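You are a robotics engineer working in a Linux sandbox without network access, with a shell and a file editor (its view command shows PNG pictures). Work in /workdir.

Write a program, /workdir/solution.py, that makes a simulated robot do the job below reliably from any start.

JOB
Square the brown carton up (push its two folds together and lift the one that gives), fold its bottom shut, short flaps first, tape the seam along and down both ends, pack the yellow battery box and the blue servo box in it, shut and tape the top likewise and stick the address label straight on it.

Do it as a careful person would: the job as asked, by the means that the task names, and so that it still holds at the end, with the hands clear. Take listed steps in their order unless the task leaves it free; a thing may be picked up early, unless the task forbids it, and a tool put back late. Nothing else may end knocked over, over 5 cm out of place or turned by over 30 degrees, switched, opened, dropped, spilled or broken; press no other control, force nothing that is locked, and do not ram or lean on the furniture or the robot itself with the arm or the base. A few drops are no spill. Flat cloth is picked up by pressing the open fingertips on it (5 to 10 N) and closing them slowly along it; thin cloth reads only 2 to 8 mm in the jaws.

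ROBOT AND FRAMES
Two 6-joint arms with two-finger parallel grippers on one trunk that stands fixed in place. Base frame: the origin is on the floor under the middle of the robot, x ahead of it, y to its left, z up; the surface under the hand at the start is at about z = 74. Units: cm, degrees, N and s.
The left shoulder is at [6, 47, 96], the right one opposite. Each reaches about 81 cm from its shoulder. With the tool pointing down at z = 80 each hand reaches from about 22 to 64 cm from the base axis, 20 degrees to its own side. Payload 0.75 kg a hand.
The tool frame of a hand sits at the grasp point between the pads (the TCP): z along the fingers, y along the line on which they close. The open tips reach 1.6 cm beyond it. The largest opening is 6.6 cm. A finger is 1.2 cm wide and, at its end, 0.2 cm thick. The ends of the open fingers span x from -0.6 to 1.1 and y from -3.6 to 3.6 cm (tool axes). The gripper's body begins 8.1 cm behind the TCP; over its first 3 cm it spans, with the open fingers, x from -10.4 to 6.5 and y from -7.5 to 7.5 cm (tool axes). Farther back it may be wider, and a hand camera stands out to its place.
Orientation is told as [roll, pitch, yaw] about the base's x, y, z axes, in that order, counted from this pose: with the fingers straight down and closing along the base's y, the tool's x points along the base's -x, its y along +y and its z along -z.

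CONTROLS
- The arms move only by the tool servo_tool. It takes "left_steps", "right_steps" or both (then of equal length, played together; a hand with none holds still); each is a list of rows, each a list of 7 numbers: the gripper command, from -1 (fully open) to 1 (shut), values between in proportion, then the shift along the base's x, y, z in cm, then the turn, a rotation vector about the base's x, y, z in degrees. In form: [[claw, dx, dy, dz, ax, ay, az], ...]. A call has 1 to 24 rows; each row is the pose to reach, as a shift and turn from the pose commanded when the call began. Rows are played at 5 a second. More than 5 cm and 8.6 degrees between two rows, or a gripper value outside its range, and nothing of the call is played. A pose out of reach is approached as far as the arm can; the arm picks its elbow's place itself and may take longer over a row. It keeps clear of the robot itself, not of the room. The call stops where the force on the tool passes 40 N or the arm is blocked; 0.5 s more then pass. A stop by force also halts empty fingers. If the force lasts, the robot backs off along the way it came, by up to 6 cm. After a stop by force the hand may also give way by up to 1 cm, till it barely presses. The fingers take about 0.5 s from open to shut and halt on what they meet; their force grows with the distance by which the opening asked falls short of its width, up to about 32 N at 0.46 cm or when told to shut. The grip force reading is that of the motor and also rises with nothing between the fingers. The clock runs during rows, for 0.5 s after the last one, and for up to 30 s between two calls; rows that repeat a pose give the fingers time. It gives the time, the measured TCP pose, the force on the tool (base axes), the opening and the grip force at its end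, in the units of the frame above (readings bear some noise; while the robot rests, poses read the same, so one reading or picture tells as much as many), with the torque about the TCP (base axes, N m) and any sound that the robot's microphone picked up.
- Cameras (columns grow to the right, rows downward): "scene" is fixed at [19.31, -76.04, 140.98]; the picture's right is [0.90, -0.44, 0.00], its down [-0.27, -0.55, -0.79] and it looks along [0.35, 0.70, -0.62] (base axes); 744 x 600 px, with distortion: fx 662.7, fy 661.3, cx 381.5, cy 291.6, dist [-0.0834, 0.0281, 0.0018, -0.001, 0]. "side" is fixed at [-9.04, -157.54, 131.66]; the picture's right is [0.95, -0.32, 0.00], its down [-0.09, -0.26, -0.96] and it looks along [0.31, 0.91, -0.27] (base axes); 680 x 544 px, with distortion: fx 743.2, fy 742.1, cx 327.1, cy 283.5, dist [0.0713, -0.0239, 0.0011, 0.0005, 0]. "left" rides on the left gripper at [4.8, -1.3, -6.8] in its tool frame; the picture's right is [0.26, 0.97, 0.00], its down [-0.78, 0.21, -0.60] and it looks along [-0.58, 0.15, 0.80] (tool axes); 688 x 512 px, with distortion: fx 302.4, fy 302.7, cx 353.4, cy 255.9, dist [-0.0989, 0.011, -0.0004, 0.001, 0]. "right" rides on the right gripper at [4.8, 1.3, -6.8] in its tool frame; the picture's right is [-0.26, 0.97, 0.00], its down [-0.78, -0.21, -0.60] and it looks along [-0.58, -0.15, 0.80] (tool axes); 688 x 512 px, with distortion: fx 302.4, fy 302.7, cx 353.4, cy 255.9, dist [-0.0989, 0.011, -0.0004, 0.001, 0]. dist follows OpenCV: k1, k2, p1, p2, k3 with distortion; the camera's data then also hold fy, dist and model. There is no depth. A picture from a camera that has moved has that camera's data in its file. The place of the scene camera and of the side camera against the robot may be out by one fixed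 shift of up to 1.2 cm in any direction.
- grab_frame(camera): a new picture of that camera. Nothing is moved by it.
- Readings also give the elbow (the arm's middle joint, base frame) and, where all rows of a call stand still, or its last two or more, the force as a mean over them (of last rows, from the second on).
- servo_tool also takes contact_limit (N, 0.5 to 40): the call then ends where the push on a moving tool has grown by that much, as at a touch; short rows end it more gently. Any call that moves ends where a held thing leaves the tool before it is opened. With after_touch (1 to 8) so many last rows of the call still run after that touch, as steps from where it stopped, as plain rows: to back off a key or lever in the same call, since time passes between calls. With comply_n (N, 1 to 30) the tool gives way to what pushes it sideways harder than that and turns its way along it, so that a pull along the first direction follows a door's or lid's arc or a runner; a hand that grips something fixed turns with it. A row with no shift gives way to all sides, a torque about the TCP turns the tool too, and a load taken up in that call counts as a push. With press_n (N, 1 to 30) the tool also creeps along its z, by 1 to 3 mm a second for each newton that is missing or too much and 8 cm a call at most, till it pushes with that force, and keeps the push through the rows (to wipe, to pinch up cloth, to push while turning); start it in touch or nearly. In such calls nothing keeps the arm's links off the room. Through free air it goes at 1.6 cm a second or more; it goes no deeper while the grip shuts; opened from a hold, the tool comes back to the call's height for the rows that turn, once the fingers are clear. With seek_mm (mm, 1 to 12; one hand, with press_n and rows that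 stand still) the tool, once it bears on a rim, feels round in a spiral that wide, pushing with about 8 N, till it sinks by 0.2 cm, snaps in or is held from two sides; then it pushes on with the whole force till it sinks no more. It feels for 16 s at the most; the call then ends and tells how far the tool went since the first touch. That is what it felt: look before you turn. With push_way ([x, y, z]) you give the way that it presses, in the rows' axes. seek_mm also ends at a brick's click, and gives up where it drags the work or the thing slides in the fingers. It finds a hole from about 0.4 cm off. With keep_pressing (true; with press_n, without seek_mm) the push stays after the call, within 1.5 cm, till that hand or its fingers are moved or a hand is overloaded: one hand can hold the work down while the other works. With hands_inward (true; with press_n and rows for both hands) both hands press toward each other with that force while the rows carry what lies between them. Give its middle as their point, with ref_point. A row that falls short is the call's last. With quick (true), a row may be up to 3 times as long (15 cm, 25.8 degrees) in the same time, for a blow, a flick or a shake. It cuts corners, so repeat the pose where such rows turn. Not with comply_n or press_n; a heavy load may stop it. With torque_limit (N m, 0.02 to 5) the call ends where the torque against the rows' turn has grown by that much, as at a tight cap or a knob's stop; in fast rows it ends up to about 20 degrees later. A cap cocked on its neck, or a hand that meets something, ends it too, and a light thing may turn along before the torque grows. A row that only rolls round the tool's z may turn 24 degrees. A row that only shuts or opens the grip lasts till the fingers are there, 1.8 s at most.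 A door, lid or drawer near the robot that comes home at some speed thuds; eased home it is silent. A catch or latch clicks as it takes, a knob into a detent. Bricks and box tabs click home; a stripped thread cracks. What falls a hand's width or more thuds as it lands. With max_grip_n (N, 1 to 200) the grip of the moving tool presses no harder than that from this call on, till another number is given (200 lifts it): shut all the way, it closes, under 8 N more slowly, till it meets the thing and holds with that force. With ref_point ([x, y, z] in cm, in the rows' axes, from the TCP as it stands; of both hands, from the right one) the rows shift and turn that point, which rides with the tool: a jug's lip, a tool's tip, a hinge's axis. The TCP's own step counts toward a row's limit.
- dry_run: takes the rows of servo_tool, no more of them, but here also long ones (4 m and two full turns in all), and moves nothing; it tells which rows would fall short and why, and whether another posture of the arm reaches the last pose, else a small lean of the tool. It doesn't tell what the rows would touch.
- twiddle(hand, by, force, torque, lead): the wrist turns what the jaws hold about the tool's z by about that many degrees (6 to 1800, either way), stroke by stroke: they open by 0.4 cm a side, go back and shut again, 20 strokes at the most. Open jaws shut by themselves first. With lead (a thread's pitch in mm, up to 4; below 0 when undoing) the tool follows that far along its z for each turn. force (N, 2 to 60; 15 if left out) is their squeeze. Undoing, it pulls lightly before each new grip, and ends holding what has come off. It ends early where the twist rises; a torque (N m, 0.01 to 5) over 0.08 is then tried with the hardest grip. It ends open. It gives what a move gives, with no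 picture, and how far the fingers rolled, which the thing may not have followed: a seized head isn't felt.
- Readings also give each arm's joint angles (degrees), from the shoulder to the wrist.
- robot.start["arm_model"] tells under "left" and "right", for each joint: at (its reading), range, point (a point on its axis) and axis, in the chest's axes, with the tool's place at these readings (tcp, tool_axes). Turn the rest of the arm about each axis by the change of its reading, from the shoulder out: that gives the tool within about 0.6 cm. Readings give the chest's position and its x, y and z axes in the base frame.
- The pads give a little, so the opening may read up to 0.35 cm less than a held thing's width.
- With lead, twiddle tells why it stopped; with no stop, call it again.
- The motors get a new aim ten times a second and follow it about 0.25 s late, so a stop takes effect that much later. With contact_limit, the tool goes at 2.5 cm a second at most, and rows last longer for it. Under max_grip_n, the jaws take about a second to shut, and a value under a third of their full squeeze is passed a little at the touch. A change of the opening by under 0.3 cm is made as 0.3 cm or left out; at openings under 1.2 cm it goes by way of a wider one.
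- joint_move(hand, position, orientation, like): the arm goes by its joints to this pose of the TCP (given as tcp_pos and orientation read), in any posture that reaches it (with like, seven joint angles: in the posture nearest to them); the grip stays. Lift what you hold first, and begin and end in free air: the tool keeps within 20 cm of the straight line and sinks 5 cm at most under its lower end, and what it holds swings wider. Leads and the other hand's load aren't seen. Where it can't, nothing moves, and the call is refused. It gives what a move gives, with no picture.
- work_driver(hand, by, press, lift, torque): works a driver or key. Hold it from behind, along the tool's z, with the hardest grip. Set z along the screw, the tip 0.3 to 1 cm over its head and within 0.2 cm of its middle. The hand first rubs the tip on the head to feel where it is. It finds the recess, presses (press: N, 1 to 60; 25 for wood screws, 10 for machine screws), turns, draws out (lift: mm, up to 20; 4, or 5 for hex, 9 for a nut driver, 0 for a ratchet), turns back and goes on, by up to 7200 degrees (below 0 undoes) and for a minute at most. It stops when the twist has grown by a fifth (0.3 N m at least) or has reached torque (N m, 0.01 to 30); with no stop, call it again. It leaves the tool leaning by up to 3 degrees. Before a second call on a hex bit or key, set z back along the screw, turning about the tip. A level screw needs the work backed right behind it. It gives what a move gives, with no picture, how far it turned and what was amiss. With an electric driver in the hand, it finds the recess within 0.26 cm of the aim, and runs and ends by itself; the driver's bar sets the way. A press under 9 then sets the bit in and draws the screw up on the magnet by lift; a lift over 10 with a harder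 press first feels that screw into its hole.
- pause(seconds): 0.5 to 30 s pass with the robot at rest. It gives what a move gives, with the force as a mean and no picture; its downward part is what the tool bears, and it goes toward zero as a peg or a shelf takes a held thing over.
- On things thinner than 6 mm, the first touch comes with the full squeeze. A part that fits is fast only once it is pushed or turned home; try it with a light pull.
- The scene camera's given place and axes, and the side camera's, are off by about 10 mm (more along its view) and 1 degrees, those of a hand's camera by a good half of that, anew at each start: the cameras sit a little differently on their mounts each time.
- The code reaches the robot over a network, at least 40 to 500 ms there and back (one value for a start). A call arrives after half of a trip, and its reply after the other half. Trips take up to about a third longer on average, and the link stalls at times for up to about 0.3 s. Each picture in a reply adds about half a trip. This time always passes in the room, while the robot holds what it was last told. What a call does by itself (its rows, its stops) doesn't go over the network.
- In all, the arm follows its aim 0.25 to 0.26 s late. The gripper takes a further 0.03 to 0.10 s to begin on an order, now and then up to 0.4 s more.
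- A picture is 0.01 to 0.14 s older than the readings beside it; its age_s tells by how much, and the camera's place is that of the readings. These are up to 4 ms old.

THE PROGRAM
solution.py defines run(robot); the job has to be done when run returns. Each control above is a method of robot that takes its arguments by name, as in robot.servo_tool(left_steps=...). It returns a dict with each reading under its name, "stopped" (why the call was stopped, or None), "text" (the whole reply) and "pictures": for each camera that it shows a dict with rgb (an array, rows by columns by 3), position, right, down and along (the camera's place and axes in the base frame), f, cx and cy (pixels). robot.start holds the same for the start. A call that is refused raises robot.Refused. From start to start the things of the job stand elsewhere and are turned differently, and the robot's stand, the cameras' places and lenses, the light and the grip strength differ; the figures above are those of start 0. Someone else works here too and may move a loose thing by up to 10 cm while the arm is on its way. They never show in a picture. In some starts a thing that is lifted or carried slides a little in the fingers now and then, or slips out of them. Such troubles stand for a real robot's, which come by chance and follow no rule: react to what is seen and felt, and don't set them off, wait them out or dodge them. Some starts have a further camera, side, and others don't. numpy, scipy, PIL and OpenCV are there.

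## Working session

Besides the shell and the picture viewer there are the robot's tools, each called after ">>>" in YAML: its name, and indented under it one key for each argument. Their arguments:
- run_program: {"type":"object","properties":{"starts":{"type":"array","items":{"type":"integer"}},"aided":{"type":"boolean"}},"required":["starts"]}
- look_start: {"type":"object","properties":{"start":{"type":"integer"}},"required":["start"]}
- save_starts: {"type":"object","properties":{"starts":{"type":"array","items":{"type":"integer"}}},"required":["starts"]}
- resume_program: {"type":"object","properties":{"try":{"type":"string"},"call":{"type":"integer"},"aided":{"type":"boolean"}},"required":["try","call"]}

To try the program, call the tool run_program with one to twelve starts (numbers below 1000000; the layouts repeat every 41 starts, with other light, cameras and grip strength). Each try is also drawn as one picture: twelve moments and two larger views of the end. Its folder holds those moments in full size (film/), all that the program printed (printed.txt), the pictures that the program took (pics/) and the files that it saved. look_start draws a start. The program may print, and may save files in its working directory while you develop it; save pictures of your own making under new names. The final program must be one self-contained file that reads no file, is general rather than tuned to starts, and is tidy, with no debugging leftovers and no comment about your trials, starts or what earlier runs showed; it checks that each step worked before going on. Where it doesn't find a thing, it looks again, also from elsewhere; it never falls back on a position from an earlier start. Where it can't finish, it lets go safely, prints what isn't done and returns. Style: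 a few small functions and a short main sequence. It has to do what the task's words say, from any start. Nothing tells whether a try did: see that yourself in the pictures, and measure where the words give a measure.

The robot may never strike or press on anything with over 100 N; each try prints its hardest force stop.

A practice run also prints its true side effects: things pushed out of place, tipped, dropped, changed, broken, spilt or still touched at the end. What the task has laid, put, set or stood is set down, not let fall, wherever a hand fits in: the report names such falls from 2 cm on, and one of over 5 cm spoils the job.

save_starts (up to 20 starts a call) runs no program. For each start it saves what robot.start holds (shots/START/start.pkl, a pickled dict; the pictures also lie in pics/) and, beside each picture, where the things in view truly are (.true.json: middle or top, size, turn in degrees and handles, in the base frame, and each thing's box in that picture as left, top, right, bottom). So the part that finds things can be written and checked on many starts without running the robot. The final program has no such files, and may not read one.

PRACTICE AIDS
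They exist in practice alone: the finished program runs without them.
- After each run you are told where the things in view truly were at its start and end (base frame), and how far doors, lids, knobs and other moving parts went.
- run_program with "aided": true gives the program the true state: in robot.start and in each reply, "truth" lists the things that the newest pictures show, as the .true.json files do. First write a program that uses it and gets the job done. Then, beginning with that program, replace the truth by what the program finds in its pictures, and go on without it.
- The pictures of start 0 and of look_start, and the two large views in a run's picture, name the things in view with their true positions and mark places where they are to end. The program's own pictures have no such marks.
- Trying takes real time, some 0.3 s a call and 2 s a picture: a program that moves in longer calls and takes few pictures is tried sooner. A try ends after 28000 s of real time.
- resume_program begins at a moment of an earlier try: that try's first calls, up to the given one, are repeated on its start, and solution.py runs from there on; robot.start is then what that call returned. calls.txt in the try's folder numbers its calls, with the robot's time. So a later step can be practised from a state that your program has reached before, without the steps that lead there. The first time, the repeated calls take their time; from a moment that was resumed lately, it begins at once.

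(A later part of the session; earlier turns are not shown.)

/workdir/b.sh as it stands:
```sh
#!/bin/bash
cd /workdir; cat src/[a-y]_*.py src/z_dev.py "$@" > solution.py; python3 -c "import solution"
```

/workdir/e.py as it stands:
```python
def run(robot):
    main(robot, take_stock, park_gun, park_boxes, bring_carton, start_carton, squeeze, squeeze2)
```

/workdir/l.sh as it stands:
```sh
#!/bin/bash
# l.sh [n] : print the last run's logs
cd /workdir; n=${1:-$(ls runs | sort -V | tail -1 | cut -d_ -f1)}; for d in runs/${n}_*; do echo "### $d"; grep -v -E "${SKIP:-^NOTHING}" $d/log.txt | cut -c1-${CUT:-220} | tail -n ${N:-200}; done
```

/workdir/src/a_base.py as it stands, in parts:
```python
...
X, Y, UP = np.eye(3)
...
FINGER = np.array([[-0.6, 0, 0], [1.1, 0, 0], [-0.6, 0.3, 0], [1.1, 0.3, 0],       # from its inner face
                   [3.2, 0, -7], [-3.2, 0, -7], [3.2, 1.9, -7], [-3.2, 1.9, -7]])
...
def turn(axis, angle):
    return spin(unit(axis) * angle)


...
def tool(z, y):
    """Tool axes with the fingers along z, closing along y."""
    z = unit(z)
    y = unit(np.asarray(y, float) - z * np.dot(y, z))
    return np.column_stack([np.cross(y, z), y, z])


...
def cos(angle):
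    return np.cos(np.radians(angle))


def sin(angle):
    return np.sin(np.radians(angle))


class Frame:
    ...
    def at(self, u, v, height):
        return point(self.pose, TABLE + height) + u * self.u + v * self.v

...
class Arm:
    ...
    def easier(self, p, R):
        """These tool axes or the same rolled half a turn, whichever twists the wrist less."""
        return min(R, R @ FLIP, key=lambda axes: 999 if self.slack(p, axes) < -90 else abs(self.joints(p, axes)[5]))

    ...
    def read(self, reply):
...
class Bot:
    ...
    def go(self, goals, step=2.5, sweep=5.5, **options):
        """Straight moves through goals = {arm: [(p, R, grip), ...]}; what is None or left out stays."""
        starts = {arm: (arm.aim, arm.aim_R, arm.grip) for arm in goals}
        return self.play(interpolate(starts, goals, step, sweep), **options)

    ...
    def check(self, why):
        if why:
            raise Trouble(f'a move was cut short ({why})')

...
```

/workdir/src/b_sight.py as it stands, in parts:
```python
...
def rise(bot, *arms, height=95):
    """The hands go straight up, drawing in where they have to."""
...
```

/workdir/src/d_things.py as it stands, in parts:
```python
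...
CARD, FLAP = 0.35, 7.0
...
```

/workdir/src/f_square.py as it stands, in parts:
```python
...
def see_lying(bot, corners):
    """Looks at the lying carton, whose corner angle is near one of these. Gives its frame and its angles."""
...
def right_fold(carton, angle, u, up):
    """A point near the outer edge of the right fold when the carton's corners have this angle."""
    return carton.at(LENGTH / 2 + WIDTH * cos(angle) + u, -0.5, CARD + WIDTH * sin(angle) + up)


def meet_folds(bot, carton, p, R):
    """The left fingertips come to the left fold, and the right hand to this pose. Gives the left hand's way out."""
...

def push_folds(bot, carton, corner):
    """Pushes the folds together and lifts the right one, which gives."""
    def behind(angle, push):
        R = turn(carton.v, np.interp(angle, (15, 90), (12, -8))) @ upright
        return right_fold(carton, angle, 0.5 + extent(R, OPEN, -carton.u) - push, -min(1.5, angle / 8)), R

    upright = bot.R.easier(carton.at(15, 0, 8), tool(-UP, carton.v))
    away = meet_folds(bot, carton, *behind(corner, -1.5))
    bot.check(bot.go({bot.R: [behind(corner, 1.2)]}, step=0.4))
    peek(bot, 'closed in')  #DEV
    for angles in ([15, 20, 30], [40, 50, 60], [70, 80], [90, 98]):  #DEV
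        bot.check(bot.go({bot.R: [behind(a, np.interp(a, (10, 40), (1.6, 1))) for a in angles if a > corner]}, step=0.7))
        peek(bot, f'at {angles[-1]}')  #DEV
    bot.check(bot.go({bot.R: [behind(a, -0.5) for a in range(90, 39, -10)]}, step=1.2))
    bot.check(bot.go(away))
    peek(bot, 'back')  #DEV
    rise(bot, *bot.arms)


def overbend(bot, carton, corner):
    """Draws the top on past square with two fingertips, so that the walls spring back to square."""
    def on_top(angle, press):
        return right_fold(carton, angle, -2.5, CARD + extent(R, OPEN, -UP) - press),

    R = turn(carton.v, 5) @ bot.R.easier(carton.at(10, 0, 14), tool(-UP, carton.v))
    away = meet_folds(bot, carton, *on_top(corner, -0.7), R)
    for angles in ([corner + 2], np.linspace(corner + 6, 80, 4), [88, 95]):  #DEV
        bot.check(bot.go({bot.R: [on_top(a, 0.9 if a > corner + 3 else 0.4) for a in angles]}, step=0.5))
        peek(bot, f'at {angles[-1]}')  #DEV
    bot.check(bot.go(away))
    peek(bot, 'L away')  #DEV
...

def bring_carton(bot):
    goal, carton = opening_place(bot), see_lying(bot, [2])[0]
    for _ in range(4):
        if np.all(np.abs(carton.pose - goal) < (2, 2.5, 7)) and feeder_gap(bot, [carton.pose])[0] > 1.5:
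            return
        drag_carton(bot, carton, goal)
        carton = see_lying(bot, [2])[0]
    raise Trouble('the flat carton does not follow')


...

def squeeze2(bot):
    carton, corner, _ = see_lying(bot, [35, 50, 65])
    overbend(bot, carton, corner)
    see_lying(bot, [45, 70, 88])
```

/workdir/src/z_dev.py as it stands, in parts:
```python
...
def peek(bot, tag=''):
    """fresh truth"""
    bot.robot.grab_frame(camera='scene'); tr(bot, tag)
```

```bash
cd /workdir; cat src/d_things.py src/e_clear.py
```

```text
# ---------------------------------------------------------------- the things

CARD, FLAP = 0.35, 7.0
LENGTH, WIDTH, HEIGHT = 20.0, 14.0, 9.1         # inside the carton
BOXES = {'yellow': (11.0, 3.5, 3.5), 'blue': (7.0, 4.8, 2.8)}


def tube(corner_angle, upper, lower=None):
    """The carton's faces about its middle, its length along x. Flaps go round from the one at -y, 0 is straight."""
    a = np.radians(corner_angle)
    side = np.column_stack([np.cos(a), np.sin(a), 0 * a])
    corner, faces = -LENGTH / 2 * X - WIDTH / 2 * side, []
    for k, way in enumerate((X + 0 * side, side, -X + 0 * side, -side)):
        length, half = (WIDTH, HEIGHT / 2 - CARD) if k % 2 else (LENGTH, HEIGHT / 2)
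        out = np.cross(way, UP)
        faces.append(face(corner + CARD * out - half * UP, length * way, 2 * half * UP))
        for end, flaps in ((UP, upper), (-UP, lower)):
            if flaps is not None:
                c, s = (f(np.radians(flaps))[..., k, None] for f in (np.cos, np.sin))
                faces.append(face(corner + 0.3 * way + half * end + CARD * (c * out + s * end),
                                  (length - 0.6) * way, FLAP * (c * end - s * out)))
        corner = corner + length * way
    return np.stack(faces, 1)


def lying_carton(x):
    """x: the middle of the long wall on the table, its heading, the corner angle and that of the flap nearest on top."""
    a = x[:, 3, None, None]
    along, up, across = np.moveaxis(tube(x[:, 3], np.zeros(4), x[:, 4:] * [0, 0, 1, 0]), -1, 0)
    return placed(np.stack([along + WIDTH / 2 * cos(a), across, up + WIDTH / 2 * sin(a) + CARD], -1), x)


def flat_carton(x):
    return lying_carton(np.column_stack([x, np.tile((2, 0), (len(x), 1))]))


def ring(middle, radius, height):
    corners = [point(middle, height) + radius * heading(a) for a in range(0, 361, 24)]
    return np.array([face(a, b - a, 0.02 * unit(np.cross(UP, b - a))) for a, b in zip(corners, corners[1:])])


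HANDLE, HUB = block((12.4, 2.2, 3.2), (-9.0, -1.7), 1.3), ring((3.3, 0.9), 3.75, 5.5)
GUN = np.concatenate([HANDLE, HUB, ring((3.3, 0.9), 5.3, 5.4)])
LABEL = block((7.6, 11.4, 7.5))[:1]
FEEDER = np.concatenate([LABEL, block((11.8, 10.9, 7.4), (0, 2.95))])


def tint(view, colour):
    """How much each pixel has that colour, from 0 to 1."""
    r, g, b = np.moveaxis(np.log(cv2.GaussianBlur(view.rgb, (0, 0), 1).astype(np.float32) + 8), -1, 0)
    lead = {'yellow': g - b - 1.6 * np.abs(r - g) - 0.3, 'blue': b - r - 0.4, 'red': r - 2 * g + b - 0.3}[colour]
    return np.clip(lead / 0.15, 0, 1) * (view.rgb.max(2) > 45)


def spots(views, colour, outlines, turns):
    """The two likeliest poses at which these level outlines are filled with that colour."""
    points = grid(Plan.low, Plan.high, TABLE + outlines[0][0, 2], 3)
    plan, scores = mosaic(views, [tint(v, colour) for v in views], points).astype(np.float32), []
    for angle in turns:
        inside = np.zeros((121, 121), np.float32)
        for outline in outlines:
            cv2.fillConvexPoly(inside, np.round(60 + 3 * outline @ turn(UP, angle).T)[:, :2].astype(np.int32), 1)
        around = cv2.dilate(inside, np.ones((9, 9))) - inside
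        scores.append(cv2.filter2D(plan, -1, inside / inside.sum() - 0.5 * around / around.sum(),
                                   borderType=cv2.BORDER_CONSTANT))
    scores, out = np.array(scores), []
    while len(out) < 2 and scores.max() > 0.25:
        k, i, j = np.unravel_index(scores.argmax(), scores.shape)
        out.append((*points[i, j, :2], turns[k]))
        scores[:, np.linalg.norm(points - points[i, j], axis=-1) < 7] = 0
    return out


def best_fit(views, faces, guesses):
    """The pose at which these faces fit best, tried from each guess; None where none fits well."""
    fits = [fit(views, lambda x: placed(faces, x), guess, (0.6, 0.6, 6), 600, 0.8) for guess in guesses]
    print('   fits', *[f'{x} {s:.2f}' for x, s in fits])  #DEV
    pose, score = max(fits, key=lambda f: f[1], default=(None, 0))
    return pose if score > 0.55 else None


def find_box(views, colour, foot=0.0):
    faces = block(BOXES[colour], foot=foot)
    return best_fit(views, faces, spots(views, colour, faces[:1], range(0, 180, 10)))


def find_gun(views):
    return best_fit(views, GUN, spots(views, 'red', [HANDLE[0], HUB[:, 0]], range(-60, 61, 5)))


def find_label(views):
    rough = fit([Plan(views, 7.5)], lambda x: placed(FEEDER[:2], x), (56, 12, -90), (5, 8, 14), 12000)[0]
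    return best_fit(views, FEEDER, [rough])


def find_flat_carton(views):
    rough = fit([Plan(views, 1)], flat_carton, (40, -9, -90), (7, 8, 28), 20000)[0]
    pose, score = fit(views, flat_carton, rough, (0.4, 0.4, 1.5), 300)
    print('   carton', rough, pose, score)  #DEV
    return pose if score > 0.6 else None


# ---------------------------------------------------------------- making room

FINDERS = {'carton': find_flat_carton, 'gun': find_gun, 'label': find_label,
           'yellow': lambda views: find_box(views, 'yellow'), 'blue': lambda views: find_box(views, 'blue')}
SWEEP = {'left': [(38, 20), (48, 12), (36, 4)], 'right': [(42, -12), (52, -25), (38, -35), (46, -50), (38, -65)]}
GUN_GRIP = (-5.2, -1.7, 0.8)        # on the gun's handle, next to the roll


def locate(bot, name, finder=None):
    """Looks for a thing where it was last seen, and else all over the table."""
    finder = finder or FINDERS[name]
    places = [(arm, xy) for arm in bot.arms for xy in SWEEP[arm.side]]
    if bot.places.get(name) is not None:
        xy = bot.places[name][:2]
        places.sort(key=lambda place: np.linalg.norm(place[1] - xy))
        places.insert(0, (bot.L if xy[1] > 6 else bot.R, xy))
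    for arm, xy in places:
        make_way(bot, arm)
        pose = finder(look(bot, arm, point(xy, TABLE + 2), 32 if name in ('gun', 'carton') else 27))
        if pose is not None:
            bot.places[name] = pose
            versus(name, pose)  #DEV
            return Frame(pose)
    raise Trouble(f'the {name} thing is not to be seen')


def confirm(bot, arm, shape, frame):
    """A last look from where the hand is, just before it touches a thing. Gives the thing's frame."""
    pose, score = fit([photo(bot, arm)], shape, frame.pose, (0.5, 0.5, 2), 500, 1)
    print('   confirm', pose - frame.pose, round(score, 2))  #DEV
    if score < 0.5 or np.any(np.abs(pose - frame.pose) > (1.5, 1.5, 8)):
        raise Trouble('a thing is not where it was seen')
    return Frame(pose)


def make_way(bot, arm):
    """The other hand stands aside, and this one is high."""
    other = bot.L if arm is bot.R else bot.R
    if abs(other.p[1]) < 30:
        stand_aside(bot, other)
    if arm.p[2] < 88:
        rise(bot, arm, height=89)


def take_stock(bot):
    views = survey(bot)
    for name, finder in FINDERS.items():
        bot.places[name] = finder(views)
    gauge(bot)  #DEV
    for name in FINDERS:
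        if bot.places[name] is None:
            locate(bot, name)
    corners = flat_carton(np.array([bot.places['carton'], opening_place(bot)]))
    row = min(-43, corners[..., 1].min() - 5)
    bot.parking = {'blue': (34, row, 0), 'yellow': (47, row, 0), 'gun': (45, min(row - 15, bot.places['gun'][1]), 0)}


def grip_gun(bot, roll):
    """The right hand takes the gun by its handle, with its camera turned by that much. Gives where the gun lay."""
    arm, gun = bot.R, locate(bot, 'gun')
    for _ in range(3):
        p, R = gun.at(*GUN_GRIP), turn(UP, gun.pose[2] + roll) @ DOWN
        bot.travel({arm: (p + 11 * UP, R, OPEN)})
        seen = best_fit([photo(bot, arm)], GUN, [gun.pose])
        if seen is not None and np.linalg.norm(seen[:2] - gun.pose[:2]) < 1:
            bot.reach({arm: [(p + 4.5 * UP, R, 4.6)]})
            bot.check(bot.move(arm, p, step=1))
            if not 1.6 < bot.grip(arm, SHUT) < 2.7:
                raise Trouble('the gun is not in the fingers')
            return gun
        gun = locate(bot, 'gun')
    raise Trouble('the gun is not where it was seen')


def let_go(bot, arm, opening, height=89):
    bot.grip(arm, opening)
    bot.check(bot.move(arm, arm.aim - 5 * arm.aim_R[:, 2], step=1.5, free=True))
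    rise(bot, arm, height=height)


def slide_gun(bot, goal):
    """Slides the gun over the table to a place. Gives where it lay."""
    was = grip_gun(bot, 0)
    bot.check(bot.move(bot.R, Frame(goal).at(*GUN_GRIP) + 0.3 * UP, turn(UP, goal[2]) @ DOWN, step=1.5))
    let_go(bot, bot.R, 4.6)
    bot.places['gun'] = np.array(goal, float)
    if np.any(np.abs(locate(bot, 'gun').pose - goal) > (2.5, 2.5, 12)):
        raise Trouble('the gun has not followed')
    return was.pose


def park_gun(bot):
    bot.places.setdefault('home', bot.places['gun'])
    was = slide_gun(bot, bot.parking['gun'])
    if np.linalg.norm(was[:2] - bot.places['home'][:2]) < 12:
        bot.places['home'] = was


def clearance(bot, points, but):
    """How far the points keep from the table and from the things on it, but one."""
    blocks = [(bot.places[c], block(size)) for c, size in BOXES.items() if c != but and c in bot.places]
    gaps = [points[:, 2] - TABLE + 0.5]
    for pose, faces in blocks + [(bot.places['label'], LABEL), (bot.places['label'], FEEDER[1:])]:
        low, high = faces.min((0, 1)), faces.max((0, 1))
        local = Frame(pose).local(points)
        gaps.append(np.maximum(low - local, local - high).max(1))
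    return np.min(gaps)


def box_hold(box, colour, foot, pitch, shift=0.0, roll=0.0):
    """The hand's pose on a box that it takes across, tipped along the box by pitch and across it by roll."""
    R = turn(box.u, roll) @ turn(box.v, pitch) @ turn(UP, box.pose[2]) @ DOWN
    return box.at(shift, 0, foot + BOXES[colour][2] - 1.9), R


def plan_grasp(bot, colour, foot):
    """The hand and its hold that take a box most upright and clear of other things; best the right hand."""
    options = []
    for arm, half, pitch, roll, shift in itertools.product(bot.arms, (0, 180), range(-45, 46, 15), range(-20, 21, 10),
                                                           (0, -1, 1)):
        box, hold = Frame(bot.places[colour] + (0, 0, half)), (pitch, shift * (BOXES[colour][0] / 4 - 0.7))
        p, R = box_hold(box, colour, foot, *hold, roll)
        if min(arm.slack(p - back * R[:, 2], R) for back in (0, 8)) > 4 and arm.joints(p, R)[4] > 12:
            hand = np.concatenate([hand_points(p - back * R[:, 2], R, BOXES[colour][1] + 1.6) for back in (0, 2)])
            cost = abs(pitch) / 12 + abs(roll) / 4 + abs(shift) + 5 * (arm is bot.L) + abs(arm.joints(p, R)[5]) / 200
            options.append((cost + 15 * max(0, 1 - clearance(bot, hand, colour)), arm, box, hold, roll))
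    if not options:
        raise Trouble(f'the {colour} box is out of reach')
    print('   grasp', [(round(o[0], 1), o[1].side, o[3], o[4]) for o in sorted(options, key=lambda o: o[0])[:2]])  #DEV
    return min(options, key=lambda o: o[0])[1:]


def pick_box(bot, colour, foot, plan=plan_grasp):
    """Finds a box and lifts it a little. Gives the hand and its hold."""
    size = BOXES[colour]
    for _ in range(4):
        locate(bot, colour, lambda views: find_box(views, colour, foot))
        arm, box, hold, roll = plan(bot, colour, foot)
        p, R = box_hold(box, colour, foot, *hold, roll)
        make_way(bot, arm)
        bot.travel({arm: (p - 8 * R[:, 2] + (4 + abs(hold[0]) / 15) * UP, R, OPEN)})
        bot.reach({arm: [(p - 7 * R[:, 2],)]})
        seen = best_fit([photo(bot, arm)], block(size, foot=foot), [box.pose])
        if seen is not None and np.all(np.abs(seen - box.pose) < (1, 1, 8)):
            p, R = box_hold(Frame(seen), colour, foot, *hold, roll)
            bot.reach({arm: [(p - 3.5 * R[:, 2], R, size[1] + 1.6)]})
            bot.check(bot.move(arm, p, step=0.8))
            if abs(bot.grip(arm, SHUT, 15) - size[1]) > 0.6:
                raise Trouble(f'the {colour} box is not in the fingers')
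            back = -heading(bot.places['label'][2] + 90)
            bot.check(bot.go({arm: [(p + 3 * UP,), (p + 3.5 * UP + 1.5 * back,), (p + 4.5 * UP + 2 * back,)]}, step=1))
            return arm, hold
    raise Trouble(f'the {colour} box is not where it was seen')


def put_box(bot, arm, colour, hold, places):
    """Carries the box low to the first of the places (pose, foot) that the hand reaches well, and sets it down."""
    start = arm.aim, arm.aim_R, arm.grip
    for pose, foot in places:
        p, R = box_hold(Frame(pose), colour, foot, *hold)
        path = interpolate({arm: start}, {arm: [(point(p, arm.aim[2]), R), (p + 1.2 * UP,)]}, 2, 4)[arm]
        angles = [arm.joints(*stop[:2]) for stop in path]
        if min(arm.slack(*stop[:2]) for stop in path) > 2 and np.abs(np.diff(angles, axis=0)).max() < 25:
            bot.check(bot.play({arm: path}, free=True))
            bot.check(bot.move(arm, p - 0.2 * UP, step=0.5))
            let_go(bot, arm, BOXES[colour][1] + 1.6)
            bot.places[colour] = np.array(pose, float)
            return foot
    bot.move(arm, arm.aim - 4.3 * UP, step=1)
    raise Trouble(f'there is no way to carry the {colour} box')


def handover_places(bot, colour):
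    """Free places that both hands reach, wholly on the flat carton or wholly off it."""
    carton, options = Frame(bot.places['carton']), []
    for pose in itertools.product(range(30, 42, 2), range(-8, 9, 2), range(-180, 180, 30)):
        corners = placed(block(np.add(BOXES[colour], (1, 1, 0))), np.array([pose]))[0, 0]
        on = np.all(np.abs(carton.local(corners)[:, :2] - (7, 0)) < (17, 11.5), axis=1)
        if corners[:, 0].min() > 27 and clearance(bot, np.vstack([corners, corners.mean(0)]) - UP, colour) > 2:
            far = np.hypot(pose[0] - 6, abs(pose[1]) + 47)
            options.append((far + 12 * (on.any() and not on.all()) + abs(wrap(pose[2] - 40, 180)) / 30, pose, on.mean()))
    return [(pose, 1.1 * share) for _, pose, share in sorted(options)]


def park_box(bot, colour):
    """Takes a box out of the way to where the right hand can fetch it, by way of the left hand if need be."""
    foot = 0.0
    for _ in range(3):
        arm, hold = pick_box(bot, colour, foot)
        if arm is bot.R:
            x, y, _ = bot.parking[colour]
            put_box(bot, arm, colour, hold, [((x, y, a), 0.0) for a in (0, 180, 20, 160, -20, -160, 45, 135)])
            return
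        foot = put_box(bot, arm, colour, hold, handover_places(bot, colour))
    raise Trouble(f'the right hand does not get at the {colour} box')


def park_boxes(bot):
    for colour in sorted(BOXES, key=lambda c: bot.places[c][0] + bot.places[c][1]):
        if bot.places[colour][1] > bot.parking[colour][1] + 3:
            park_box(bot, colour)
```

```bash
cd /workdir; ./l.sh 083; sed -n '/^def run(/,$p' runs/044_start*/solution.py; cat runs/044_start*/log.txt | cut -c1-200
```

```text
### runs/083_start38
from /workdir/runs/082_start38/00_ck_start_carton_T543.9.pk 543.9 0.0
== squeeze
   fits [ 38.77  -7.73 -55.94   9.12 -16.54] 0.89
[254] seen R(7.3 -8.4 20.4) lag(-0.1 0.1 0.1) F(-1 7 -1) bbf=-20 lw=8 C(38.9 -7.7 74.2) -56 t0
[263] closed in L(-10.2 -0.3 1.0) lag(-0.1 -0.2 0.1) F(-6 0 4) R(24.2 -0.5 1.3) lag(-0.0 -0.0 0.1) F(4 10 -4) bbf=-20 lw=8 C(38.7 -7.2 74.2) -56 t0
[265] at 30 L(-10.2 -0.3 0.9) lag(-0.1 -0.2 0.1) F(-6 2 6) R(23.1 -0.6 5.9) lag(-0.6 0.1 -0.0) F(7 9 -3) bbf=-20 lw=25 C(38.7 -7.3 74.3) -57 t1
[267] at 60 L(-10.2 -0.3 0.9) lag(-0.1 -0.2 0.1) F(-11 1 8) R(18.7 -0.5 11.5) lag(-1.1 0.0 -0.5) F(6 6 1) bbf=-20 lw=57 C(38.8 -7.4 74.2) -57 t0
[269] at 80 L(-10.3 -0.4 0.9) lag(-0.0 -0.1 0.2) F(-5 1 3) R(13.4 -0.2 13.5) lag(-0.4 -0.3 -0.9) F(3 -3 -3) bbf=-20 lw=82 C(39.2 -7.7 74.2) -56 t0
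[271] at 98 L(-10.3 -0.4 0.8) lag(-0.0 -0.1 0.2) F(-4 0 1) R(8.8 -0.2 13.3) lag(-0.1 -0.3 -0.6) F(2 -8 4) bbf=-20 lw=103 C(39.4 -7.9 74.2) -56 t0
[274] back L(-22.2 -0.3 16.0) lag(-0.1 -0.2 0.0) F(7 0 -4) R(22.8 -0.2 7.9) lag(0.0 -0.3 -0.1) F(-2 -5 1) bbf=-20 lw=44 C(39.0 -7.5 74.2) -56 t0
CKPT squeeze call 276 time 613.9
== squeeze2
   fits [ 38.63  -7.7  -56.31  44.67 -21.31] 0.77 [ 38.65  -7.72 -56.28  44.83 -21.3 ] 0.77 [ 38.64  -7.73 -56.24  44.79 -21.47] 0.76
[286] seen bbf=-20 lw=44 C(39.0 -7.5 74.2) -56 t0
[293] at 46.83045901410145 L(-10.3 -0.6 0.9) lag(-0.0 0.1 0.1) F(-7 -0 3) R(17.1 -0.5 10.6) lag(0.0 -0.0 -0.0) F(1 0 3) bbf=-20 lw=44 C(39.0 -7.5 74.2) -56 t0
[295] at 80.0 L(-10.2 -0.5 0.9) lag(-0.1 0.0 0.1) F(-5 -0 3) R(9.8 -0.5 13.7) lag(0.1 -0.0 -0.0) F(0 0 -4) bbf=-20 lw=44 C(39.0 -7.5 74.2) -56 t0
[297] at 95 L(-10.2 -0.5 0.9) lag(-0.1 0.0 0.1) F(-4 -0 4) R(6.3 -0.5 13.9) lag(-0.1 -0.0 -0.0) F(1 -9 -1) bbf=-20 lw=44 C(39.0 -7.5 74.2) -56 t0
[299] L away L(-22.3 -0.4 16.0) lag(-0.0 -0.1 0.1) F(7 1 -3) R(6.3 -0.4 13.9) lag(0.0 -0.1 -0.0) F(1 -7 1) bbf=-20 lw=44 C(39.0 -7.5 74.2) -56 t0
[301] at 115 L(-22.4 -0.4 16.0) lag(0.1 -0.1 0.0) F(6 1 -4) R(1.6 -0.4 12.7) lag(-0.0 -0.1 -0.1) F(3 -8 0) bbf=-20 lw=44 C(39.0 -7.5 74.2) -56 t0
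[303] at 134 L(-22.4 -0.3 16.0) lag(0.1 -0.2 0.0) F(6 1 -4) R(-2.2 -0.4 10.1) lag(0.0 -0.1 -0.1) F(3 -7 2) bbf=-20 lw=44 C(39.0 -7.5 74.2) -56 t0
[305] back L(-22.4 -0.4 16.0) lag(0.1 -0.1 0.0) F(5 2 -3) R(8.8 -0.5 16.6) lag(-0.0 0.0 0.1) F(-0 11 -1) bbf=-20 lw=44 C(39.0 -7.5 74.2) -56 t0
   fits [ 39.11  -7.41 -56.3   44.33 -11.34] 0.79 [ 39.1   -7.39 -56.22  44.19 -11.22] 0.79 [ 39.1   -7.41 -56.19  44.27 -11.87] 0.78
[315] seen bbf=-20 lw=44 C(39.0 -7.5 74.2) -56 t0
CKPT squeeze2 call 316 time 703.4
def run(robot):
    b = Bot(robot); L, R = b.L, b.R
    x = restore(b, '038_start13/ck_b.pkl'); zr = x['zr']; b.grab('scene'); b.pause()
    c, u, h = frame(b)
    def P(a, d, z): return c + a * u + d * h + z * UP
    RR = tool(-UP - 0.3 * u, -h)
    def at(th, pre): t = np.radians(th); return P(10.17 - 1.8 + 14.35 * np.cos(t), 0, 0.35 + 14.35 * np.sin(t) - pre) - 1.6 * RR[:, 2], RR
    b.go({R: [(R.aim_p + 10 * UP, RR), at(64, -3)]}, free=True); sf(b, 'above')
    b.go({R: [at(64, 0)] + [at(th, 0.9) for th in (70, 80, 90, 98)]}, step=0.7); sf(b, 'drag')
    b.go({L: [(L.aim_p - 4 * u + UP, None), (L.aim_p - 14 * u + 14 * UP, None)]}); sf(b, 'L away')
    for m in (120, 130, 140):
        b.go({R: [at(th, 0.9) for th in range(100, m + 1, 5)]}, step=0.7); sf(b, f'over {m}')
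        b.go({R: [at(th, 0.9) for th in range(m, 89, -5)] + [at(90, -2)]}, step=0.7); sf(b, f'rest')
        if truth(b)['left wall']['now'] > 86: break
        c, u, h = frame(b); th0 = truth(b)['left wall']['now']
        b.go({R: [at(th0, -2), at(th0, 0)] + [at(th, 0.9) for th in np.linspace(th0 + 4, 98, 4)]}, step=0.7); sf(b, 'drag')
    snap(b, 'b', ['side', 'scene'])
    ckpt(b, 'b')
[112] above  L[42.68  2.91 76.74] F[-1.  4.  6.] R[ 49.67 -23.13  91.36] F[-9. -4. -1.] ang [63.8, 63.8] [46.7, -8.4, 74.2] -79.0 tilt 0
[113] drag  L[42.67  2.92 76.71] F[-1.  6.  6.] R[ 48.13 -14.77  90.5 ] F[-8. -4.  8.] ang [99.9, 99.9] [46.9, -8.5, 74.2] -77.0 tilt 0
[114] L away  L[39.78 16.34 90.88] F[ 7. -5. -2.] R[ 48.12 -14.66  90.48] F[-8. -3.  8.] ang [100.3, 100.3] [46.9, -8.6, 74.2] -77.0 tilt 0
[115] over 120  L[39.75 16.44 90.89] F[ 6. -5. -3.] R[46.82 -9.38 88.27] F[-8. -4.  5.] ang [124.5, 124.5] [46.9, -8.6, 74.2] -77.0 tilt 0
[116] rest  L[39.68 16.48 90.9 ] F[ 5. -4. -3.] R[ 48.5  -17.24  92.  ] F[-0.  0. -4.] ang [73.8, 73.8] [47.4, -11.4, 74.2] -78.0 tilt 0
[118] drag  L[39.66 16.51 90.97] F[ 3. -1. -2.] R[ 48.95 -18.19  89.45] F[-8. -6.  1.] ang [64.8, 64.8] [45.6, -5.7, 74.2] -75.0 tilt 0
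[119] over 130  L[39.66 16.53 91.01] F[ 4. -3. -1.] R[ 47.74 -11.56  86.23] F[-7. -9.  3.] ang [42.4, 42.4] [42.5, 0.1, 74.2] -69.0 tilt 0
[120] rest  L[39.65 16.57 91.07] F[ 3. -2. -2.] R[ 49.42 -20.26  92.02] F[-1. -1. -5.] ang [48.1, 48.1] [42.8, 0.0, 74.2] -71.0 tilt 0
[122] drag  L[39.64 16.6  91.16] F[ 2. -1. -2.] R[45.19 -6.33 90.63] F[-8. -7.  9.] ang [97.4, 97.4] [42.7, 0.1, 74.2] -70.0 tilt 0
[123] over 140  L[39.64 16.59 91.19] F[ 2. -2. -1.] R[43.55  1.28 86.74] F[-12. -24.  20.] ang [135.0, 135.0] [43.6, -2.9, 74.2] -71.0 tilt 0
[125] rest  L[39.66 16.61 91.26] F[ 1. -1. -2.] R[45.88 -8.61 91.7 ] F[-1. -1. -4.] ang [89.4, 89.4] [43.7, -6.9, 74.2] -74.0 tilt 0
CKPT b call 127
```

```bash
cd /workdir; python3 - <<'E'
import re
s=open('src/f_square.py').read()
a=s.index('def push_folds'); b=s.index('def bring_carton')
new='''def push_folds(bot, carton, corner):
    """Pushes the folds together and lifts the right one, which gives: on past square, as the walls spring back."""
    def behind(angle, push, press):
        lean = np.interp(angle, (15, 60, 95), (12, 0, -28))
        R, depth = turn(carton.v, lean) @ upright, min(0.9, angle / 10)
        edge = right_fold(carton, angle, CARD + depth * sin(18 - lean) - push, -depth * cos(18 - lean) - press)
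        return edge - R @ FINGER[int(R[:, 0] @ carton.u < 0)], R

    def pushing(angles):
        return {bot.R: [behind(a, np.interp(a, (10, 40, 80, 95), (1.6, 1.1, 0.9, 0.3)), np.interp(a, (10, 30), (0, 0.7)))
                        for a in angles if a > corner]}

    upright = bot.R.easier(carton.at(15, 0, 8), tool(-UP, carton.v))
    away = meet_folds(bot, carton, *behind(corner, -1.5, 0))
    bot.check(bot.go({bot.R: [behind(corner, 1.2, 0)]}, step=0.4))
    peek(bot, 'closed in')  #DEV
    for angles in ([15, 20, 30], [40, 50, 60], [70, 80], [90, 97]):  #DEV
        bot.check(bot.go(pushing(angles), step=0.7))
        peek(bot, f'at {angles[-1]}')  #DEV
    bot.check(bot.go(away))
    peek(bot, 'L away')  #DEV
    for angles in ([105, 115], [125], [134]):  #DEV
        bot.check(bot.go(pushing(angles), step=0.7))
        peek(bot, f'at {angles[-1]}')  #DEV
    bot.check(bot.go({bot.R: [behind(a, 0, np.interp(a, (80, 130), (-2.5, 0))) for a in range(130, 79, -10)]}, step=1))
    peek(bot, 'back')  #DEV
    rise(bot, *bot.arms, height=96)


'''
s=s[:a]+new+s[b:]
s=s[:s.index('def squeeze2')]+'''def squeeze2(bot):
    see_lying(bot, [45, 70, 88])
'''
open('src/f_square.py','w').write(s)
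E
./b.sh e.py
```

```text
(no output)
```

>>> resume_program:
  try: "082_start38"
  call: 244
  aided: true

```text
start 38: the program ran to its end; ended at 647 s after 51 calls; force stops 0; side effects: none; picture: runs/084_start38/film.png
truly, at the start (base frame, cm): brown carton middle [39.0, 0.8, 74.2], turned -100.0 degrees; yellow battery box middle [49.6, 15.2, 75.7], turned -89.0 degrees; brown carton inside top [35.1, 1.5, 81.3], turned -100.0 degrees; blue servo box middle [59.3, -1.3, 75.4], turned 58.0 degrees; address label middle [58.0, 18.0, 81.5], turned -90.0 degrees; brown carton back wall middle [36.6, -13.0, 75.1], turned to 178.0 degrees (shut 90.0, open 0.0); brown carton back bottom flap middle [28.6, -11.6, 75.1], turned to 0.0 degrees (shut 90.0, open 0.0); brown carton right wall middle [36.0, -16.0, 74.4], turned to 2.0 degrees (shut 90.0, open 0.0); brown carton right bottom flap middle [28.4, -14.6, 74.4], turned to -0.0 degrees (shut 90.0, open 0.0); brown carton back top flap middle [44.6, -14.4, 75.1], turned to 0.0 degrees (shut 90.0, open 0.0); brown carton right top flap middle [43.7, -17.3, 74.4], turned to -0.0 degrees (shut 90.0, open 0.0); brown carton front bottom flap middle [31.0, 2.2, 74.2], turned to 0.0 degrees (shut 90.0, open 0.0); brown carton left wall middle [39.5, 3.7, 74.8], turned to 2.0 degrees (shut 90.0, open 0.0); brown carton left bottom flap middle [31.9, 5.1, 74.8], turned to 0.0 degrees (shut 90.0, open 0.0); brown carton front top flap middle [47.0, -0.6, 74.2], turned to 0.0 degrees (shut 90.0, open 0.0); brown carton left top flap middle [47.2, 2.4, 74.8], turned to 0.0 degrees (shut 90.0, open 0.0)
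truly, at the end (base frame, cm): brown carton middle [36.4, -4.2, 74.2], turned -55.0 degrees; yellow battery box middle [46.9, -43.2, 75.7], turned 179.0 degrees; brown carton inside top [33.1, -6.4, 81.3], turned -55.0 degrees; blue servo box middle [34.3, -43.3, 75.4], turned 180.0 degrees; address label middle [58.0, 18.0, 81.5], turned -90.0 degrees; brown carton back bottom flap middle [32.1, -11.9, 89.2], turned to -19.6 degrees (shut 90.0, open 0.0); brown carton back wall middle [38.6, -7.4, 88.0], turned to 106.3 degrees (shut 90.0, open 0.0); brown carton right bottom flap middle [36.9, -18.6, 81.0], turned to -0.4 degrees (shut 90.0, open 0.0); brown carton back top flap middle [45.3, -2.8, 88.0], turned to 0.0 degrees (shut 90.0, open 0.0); brown carton right wall middle [43.3, -14.2, 81.0], turned to 73.7 degrees (shut 90.0, open 0.0); brown carton left bottom flap middle [25.3, -1.8, 81.1], turned to 0.2 degrees (shut 90.0, open 0.0); brown carton left wall middle [31.7, 2.6, 81.1], turned to 73.7 degrees (shut 90.0, open 0.0); brown carton right top flap middle [49.6, -9.8, 81.0], turned to 0.0 degrees (shut 90.0, open 0.0); brown carton front bottom flap middle [29.7, -8.8, 74.2], turned to 0.5 degrees (shut 90.0, open 0.0); brown carton left top flap middle [38.1, 7.0, 81.1], turned to 0.0 degrees (shut 90.0, open 0.0); brown carton front top flap middle [43.1, 0.4, 74.2], turned to 0.0 degrees (shut 90.0, open 0.0)
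truly, parts that move: brown carton back wall turns from 90 (shut) to 0 (open) degrees: 178 at the start, 52.1 to 178 on the way, 106.3 at the end; brown carton back bottom flap turns from 90 (shut) to 0 (open) degrees: 0 at the start, -19.6 to 0 on the way, -19.6 at the end; brown carton right wall turns from 90 (shut) to 0 (open) degrees: 2 at the start, 2 to 127.9 on the way, 73.7 at the end; brown carton right bottom flap turns from 90 (shut) to 0 (open) degrees: -0 at the start, -0.4 to -0 on the way, -0.4 at the end; brown carton back top flap turns from 90 (shut) to 0 (open) degrees: 0 at the start, 0 to 0 on the way, 0 at the end; brown carton right top flap turns from 90 (shut) to 0 (open) degrees: -0 at the start, -0 to -0 on the way, 0 at the end; brown carton front bottom flap turns from 90 (shut) to 0 (open) degrees: 0 at the start, 0 to 0.5 on the way, 0.5 at the end; brown carton left wall turns from 90 (shut) to 0 (open) degrees: 2 at the start, 2 to 127.9 on the way, 73.7 at the end
```

```bash
cd /workdir; ./l.sh
```

```text
### runs/084_start38
from /workdir/runs/082_start38/00_ck_start_carton_T543.9.pk 543.9 0.0
== squeeze
   fits [ 38.76  -7.74 -55.86   9.12 -16.66] 0.88
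[254] seen R(7.2 -8.4 20.4) lag(-0.0 0.1 0.1) F(-1 5 -2) bbf=-20 lw=8 C(38.9 -7.7 74.2) -56 t0
[263] closed in L(-10.4 -0.5 0.9) lag(0.1 -0.0 0.1) F(-7 -0 4) R(24.1 -0.4 1.6) lag(0.0 -0.1 -0.2) F(3 11 -4) bbf=-20 lw=8 C(38.5 -7.2 74.2) -56 t0
[265] at 30 L(-10.4 -0.5 0.9) lag(0.1 -0.0 0.2) F(-8 1 6) R(23.1 -0.5 5.8) lag(-0.6 -0.0 -0.2) F(7 9 -3) bbf=-20 lw=25 C(38.5 -7.3 74.2) -56 t0
[267] at 60 L(-10.4 -0.5 0.8) lag(0.1 0.0 0.2) F(-10 1 7) R(18.7 -0.5 11.5) lag(-1.0 -0.0 -0.6) F(6 3 0) bbf=-20 lw=56 C(38.6 -7.4 74.2) -56 t0
[269] at 80 L(-10.5 -0.5 0.8) lag(0.2 0.0 0.2) F(-8 0 4) R(14.1 -0.1 13.9) lag(-0.6 -0.4 -0.9) F(5 -10 5) bbf=-20 lw=78 C(38.9 -7.6 74.2) -55 t0
[271] at 97 L(-10.5 -0.5 0.7) lag(0.2 0.0 0.3) F(-7 -1 4) R(10.3 -0.1 14.5) lag(-0.4 -0.4 -1.0) F(4 -10 6) bbf=-20 lw=95 C(39.1 -7.7 74.2) -56 t0
[273] L away L(-22.5 -0.2 15.8) lag(0.2 -0.3 0.2) F(6 0 -4) R(10.2 -0.1 14.4) lag(-0.2 -0.4 -1.0) F(3 -9 6) bbf=-20 lw=95 C(39.1 -7.7 74.2) -56 t0
[275] at 115 L(-22.6 -0.2 15.8) lag(0.3 -0.3 0.2) F(4 0 -4) R(5.7 -0.2 13.0) lag(0.1 -0.3 -0.8) F(3 -7 5) bbf=-20 lw=114 C(38.9 -7.3 74.2) -56 t0
[277] at 125 L(-22.6 -0.2 15.8) lag(0.3 -0.3 0.2) F(5 1 -3) R(3.4 -0.2 11.8) lag(0.3 -0.3 -0.8) F(3 -9 5) bbf=-20 lw=125 C(38.9 -7.3 74.2) -56 t0
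[279] at 134 L(-22.6 -0.2 15.8) lag(0.3 -0.3 0.2) F(5 0 -4) R(2.0 -0.2 9.9) lag(-0.1 -0.3 -0.3) F(5 -9 3) bbf=-20 lw=128 C(37.8 -5.9 74.2) -56 t0
[281] back L(-22.6 -0.2 15.9) lag(0.3 -0.3 0.1) F(4 1 -3) R(14.4 -0.3 16.3) lag(-0.0 -0.2 -0.1) F(-2 11 0) bbf=-20 lw=74 C(36.4 -4.0 74.2) -55 t0
CKPT squeeze call 283 time 617.7
== squeeze2
   fits [ 35.71  -3.76 -54.66  72.03 -20.6 ] 0.93 [ 35.69  -3.72 -54.67  71.82 -20.64] 0.95 [ 35.74  -3.71 -54.8   71.84 -20.12] 0.95
[294] seen bbf=-20 lw=74 C(36.4 -4.0 74.2) -55 t0
CKPT squeeze2 call 295 time 647.1
```

```bash
cd /workdir; python3 - <<'E'
s=open('src/f_square.py').read()
s=s.replace("lean = np.interp(angle, (15, 60, 95), (12, 0, -28))","lean = np.interp(angle, (15, 60, 95, 125), (12, 0, -25, -41))")
s=s.replace("np.interp(a, (10, 40, 80, 95), (1.6, 1.1, 0.9, 0.3)), np.interp(a, (10, 30), (0, 0.7)))","np.interp(a, (10, 40, 80, 95), (1.6, 1.1, 0.9, 0.5)), np.interp(a, (10, 30), (0, 0.6)))")
s=s.replace("([105, 115], [125], [134])","([105, 115], [125], [130], [135])")
open('src/f_square.py','w').write(s)
E
./b.sh e.py
```

```text
(no output)
```

>>> resume_program:
  try: "082_start38"
  call: 244
  aided: true

```text
start 38: the program ran to its end; ended at 646 s after 51 calls; force stops 0; side effects: none; picture: runs/085_start38/film.png
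truly, at the start (base frame, cm): brown carton middle [39.0, 0.8, 74.2], turned -100.0 degrees; yellow battery box middle [49.6, 15.2, 75.7], turned -89.0 degrees; brown carton inside top [35.1, 1.5, 81.3], turned -100.0 degrees; blue servo box middle [59.3, -1.3, 75.4], turned 58.0 degrees; address label middle [58.0, 18.0, 81.5], turned -90.0 degrees; brown carton back wall middle [36.6, -13.0, 75.1], turned to 178.0 degrees (shut 90.0, open 0.0); brown carton back bottom flap middle [28.6, -11.6, 75.1], turned to 0.0 degrees (shut 90.0, open 0.0); brown carton right wall middle [36.0, -16.0, 74.4], turned to 2.0 degrees (shut 90.0, open 0.0); brown carton right bottom flap middle [28.4, -14.6, 74.4], turned to -0.0 degrees (shut 90.0, open 0.0); brown carton back top flap middle [44.6, -14.4, 75.1], turned to 0.0 degrees (shut 90.0, open 0.0); brown carton right top flap middle [43.7, -17.3, 74.4], turned to -0.0 degrees (shut 90.0, open 0.0); brown carton front bottom flap middle [31.0, 2.2, 74.2], turned to 0.0 degrees (shut 90.0, open 0.0); brown carton left wall middle [39.5, 3.7, 74.8], turned to 2.0 degrees (shut 90.0, open 0.0); brown carton left bottom flap middle [31.9, 5.1, 74.8], turned to 0.0 degrees (shut 90.0, open 0.0); brown carton front top flap middle [47.0, -0.6, 74.2], turned to 0.0 degrees (shut 90.0, open 0.0); brown carton left top flap middle [47.2, 2.4, 74.8], turned to 0.0 degrees (shut 90.0, open 0.0)
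truly, at the end (base frame, cm): brown carton middle [38.8, -7.6, 74.2], turned -56.0 degrees; yellow battery box middle [46.9, -43.2, 75.7], turned 179.0 degrees; brown carton inside top [35.5, -9.9, 81.3], turned -56.0 degrees; blue servo box middle [34.3, -43.3, 75.4], turned 180.0 degrees; address label middle [58.0, 18.0, 81.5], turned -90.0 degrees; brown carton back bottom flap middle [33.2, -13.5, 89.6], turned to -19.6 degrees (shut 90.0, open 0.0); brown carton back wall middle [39.7, -9.0, 88.4], turned to 97.0 degrees (shut 90.0, open 0.0); brown carton back top flap middle [46.5, -4.4, 88.4], turned to 0.0 degrees (shut 90.0, open 0.0); brown carton right bottom flap middle [38.6, -21.1, 81.3], turned to -0.4 degrees (shut 90.0, open 0.0); brown carton left bottom flap middle [27.1, -4.3, 81.3], turned to 0.2 degrees (shut 90.0, open 0.0); brown carton right wall middle [45.0, -16.7, 81.3], turned to 83.0 degrees (shut 90.0, open 0.0); brown carton left wall middle [33.5, 0.1, 81.3], turned to 83.0 degrees (shut 90.0, open 0.0); brown carton front bottom flap middle [32.1, -12.2, 74.2], turned to 0.5 degrees (shut 90.0, open 0.0); brown carton right top flap middle [51.4, -12.4, 81.3], turned to 0.0 degrees (shut 90.0, open 0.0); brown carton left top flap middle [39.9, 4.5, 81.3], turned to 0.0 degrees (shut 90.0, open 0.0); brown carton front top flap middle [45.5, -3.0, 74.2], turned to 0.0 degrees (shut 90.0, open 0.0)
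truly, parts that move: brown carton back wall turns from 90 (shut) to 0 (open) degrees: 178 at the start, 45 to 178 on the way, 97 at the end; brown carton back bottom flap turns from 90 (shut) to 0 (open) degrees: 0 at the start, -19.6 to 0 on the way, -19.6 at the end; brown carton right wall turns from 90 (shut) to 0 (open) degrees: 2 at the start, 2 to 135 on the way, 83 at the end; brown carton right bottom flap turns from 90 (shut) to 0 (open) degrees: -0 at the start, -0.4 to -0 on the way, -0.4 at the end; brown carton back top flap turns from 90 (shut) to 0 (open) degrees: 0 at the start, 0 to 0 on the way, 0 at the end; brown carton right top flap turns from 90 (shut) to 0 (open) degrees: -0 at the start, -0 to -0 on the way, 0 at the end; brown carton front bottom flap turns from 90 (shut) to 0 (open) degrees: 0 at the start, 0 to 0.5 on the way, 0.5 at the end; brown carton left wall turns from 90 (shut) to 0 (open) degrees: 2 at the start, 2 to 135 on the way, 83 at the end
```

```bash
cd /workdir; ./l.sh
```

```text
### runs/085_start38
from /workdir/runs/082_start38/00_ck_start_carton_T543.9.pk 543.9 0.0
== squeeze
   fits [ 38.79  -7.74 -56.01   9.12 -16.92] 0.89
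[254] seen R(7.2 -8.5 20.4) lag(-0.1 0.2 0.2) F(-1 4 -3) bbf=-20 lw=8 C(38.9 -7.7 74.2) -56 t0
[261] closed in L(-10.3 -0.5 1.0) lag(-0.0 0.0 0.0) F(-6 0 3) R(24.2 -0.4 1.4) lag(-0.0 -0.1 0.0) F(4 10 -4) bbf=-20 lw=8 C(38.6 -7.2 74.2) -56 t0
[263] at 30 L(-10.3 -0.5 0.9) lag(-0.0 0.0 0.1) F(-8 -0 6) R(23.2 -0.6 5.7) lag(-0.8 0.1 -0.0) F(7 10 -3) bbf=-20 lw=24 C(38.6 -7.3 74.3) -57 t1
[265] at 60 L(-10.3 -0.5 0.9) lag(0.0 0.0 0.1) F(-9 2 7) R(18.8 -0.5 11.3) lag(-1.1 0.0 -0.3) F(5 2 -1) bbf=-20 lw=56 C(38.7 -7.5 74.2) -56 t0
[267] at 80 L(-10.3 -0.6 0.9) lag(0.0 0.1 0.1) F(-8 1 5) R(14.2 -0.1 13.9) lag(-0.8 -0.4 -0.8) F(5 -10 6) bbf=-20 lw=78 C(39.0 -7.6 74.2) -56 t0
[269] at 97 L(-10.3 -0.6 0.8) lag(0.0 0.1 0.2) F(-5 -0 3) R(10.2 -0.2 14.0) lag(-0.4 -0.3 -0.5) F(4 -9 3) bbf=-20 lw=97 C(39.3 -7.8 74.2) -56 t0
[271] L away L(-22.3 -0.4 15.9) lag(-0.0 -0.1 0.1) F(7 0 -4) R(10.1 -0.2 14.0) lag(-0.3 -0.3 -0.5) F(4 -9 3) bbf=-20 lw=98 C(39.3 -7.8 74.2) -56 t0
[273] at 115 L(-22.3 -0.3 16.0) lag(0.0 -0.2 0.1) F(7 2 -3) R(5.7 -0.2 12.9) lag(-0.1 -0.3 -0.4) F(5 -9 3) bbf=-20 lw=117 C(39.3 -7.8 74.2) -56 t0
[275] at 125 L(-22.3 -0.3 16.0) lag(0.0 -0.2 0.1) F(6 1 -2) R(3.5 -0.2 11.8) lag(-0.1 -0.3 -0.3) F(5 -10 4) bbf=-20 lw=127 C(39.3 -7.8 74.2) -56 t0
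[277] at 130 L(-22.4 -0.3 16.0) lag(0.1 -0.2 0.1) F(5 1 -3) R(2.5 -0.2 11.0) lag(-0.1 -0.3 -0.3) F(5 -8 3) bbf=-20 lw=132 C(39.3 -7.8 74.2) -56 t0
[279] at 135 L(-22.4 -0.3 16.0) lag(0.1 -0.2 0.1) F(6 0 -3) R(2.0 -0.2 10.5) lag(-0.4 -0.3 -0.6) F(9 -13 7) bbf=-20 lw=135 C(39.3 -7.8 74.2) -56 t0
[281] back L(-22.4 -0.3 16.0) lag(0.1 -0.2 0.0) F(4 -0 -3) R(14.4 -0.3 16.2) lag(-0.1 -0.2 -0.0) F(-3 12 -0) bbf=-20 lw=83 C(38.8 -7.4 74.2) -56 t0
CKPT squeeze call 283 time 617.1
== squeeze2
   fits [ 37.74  -5.05 -54.63  74.63  31.35] 0.42 [ 38.48  -7.45 -55.49  82.64 -19.61] 0.79 [ 38.48  -7.45 -55.53  82.71 -19.72] 0.79
[294] seen bbf=-20 lw=83 C(38.8 -7.4 74.2) -56 t0
CKPT squeeze2 call 295 time 646.4
```

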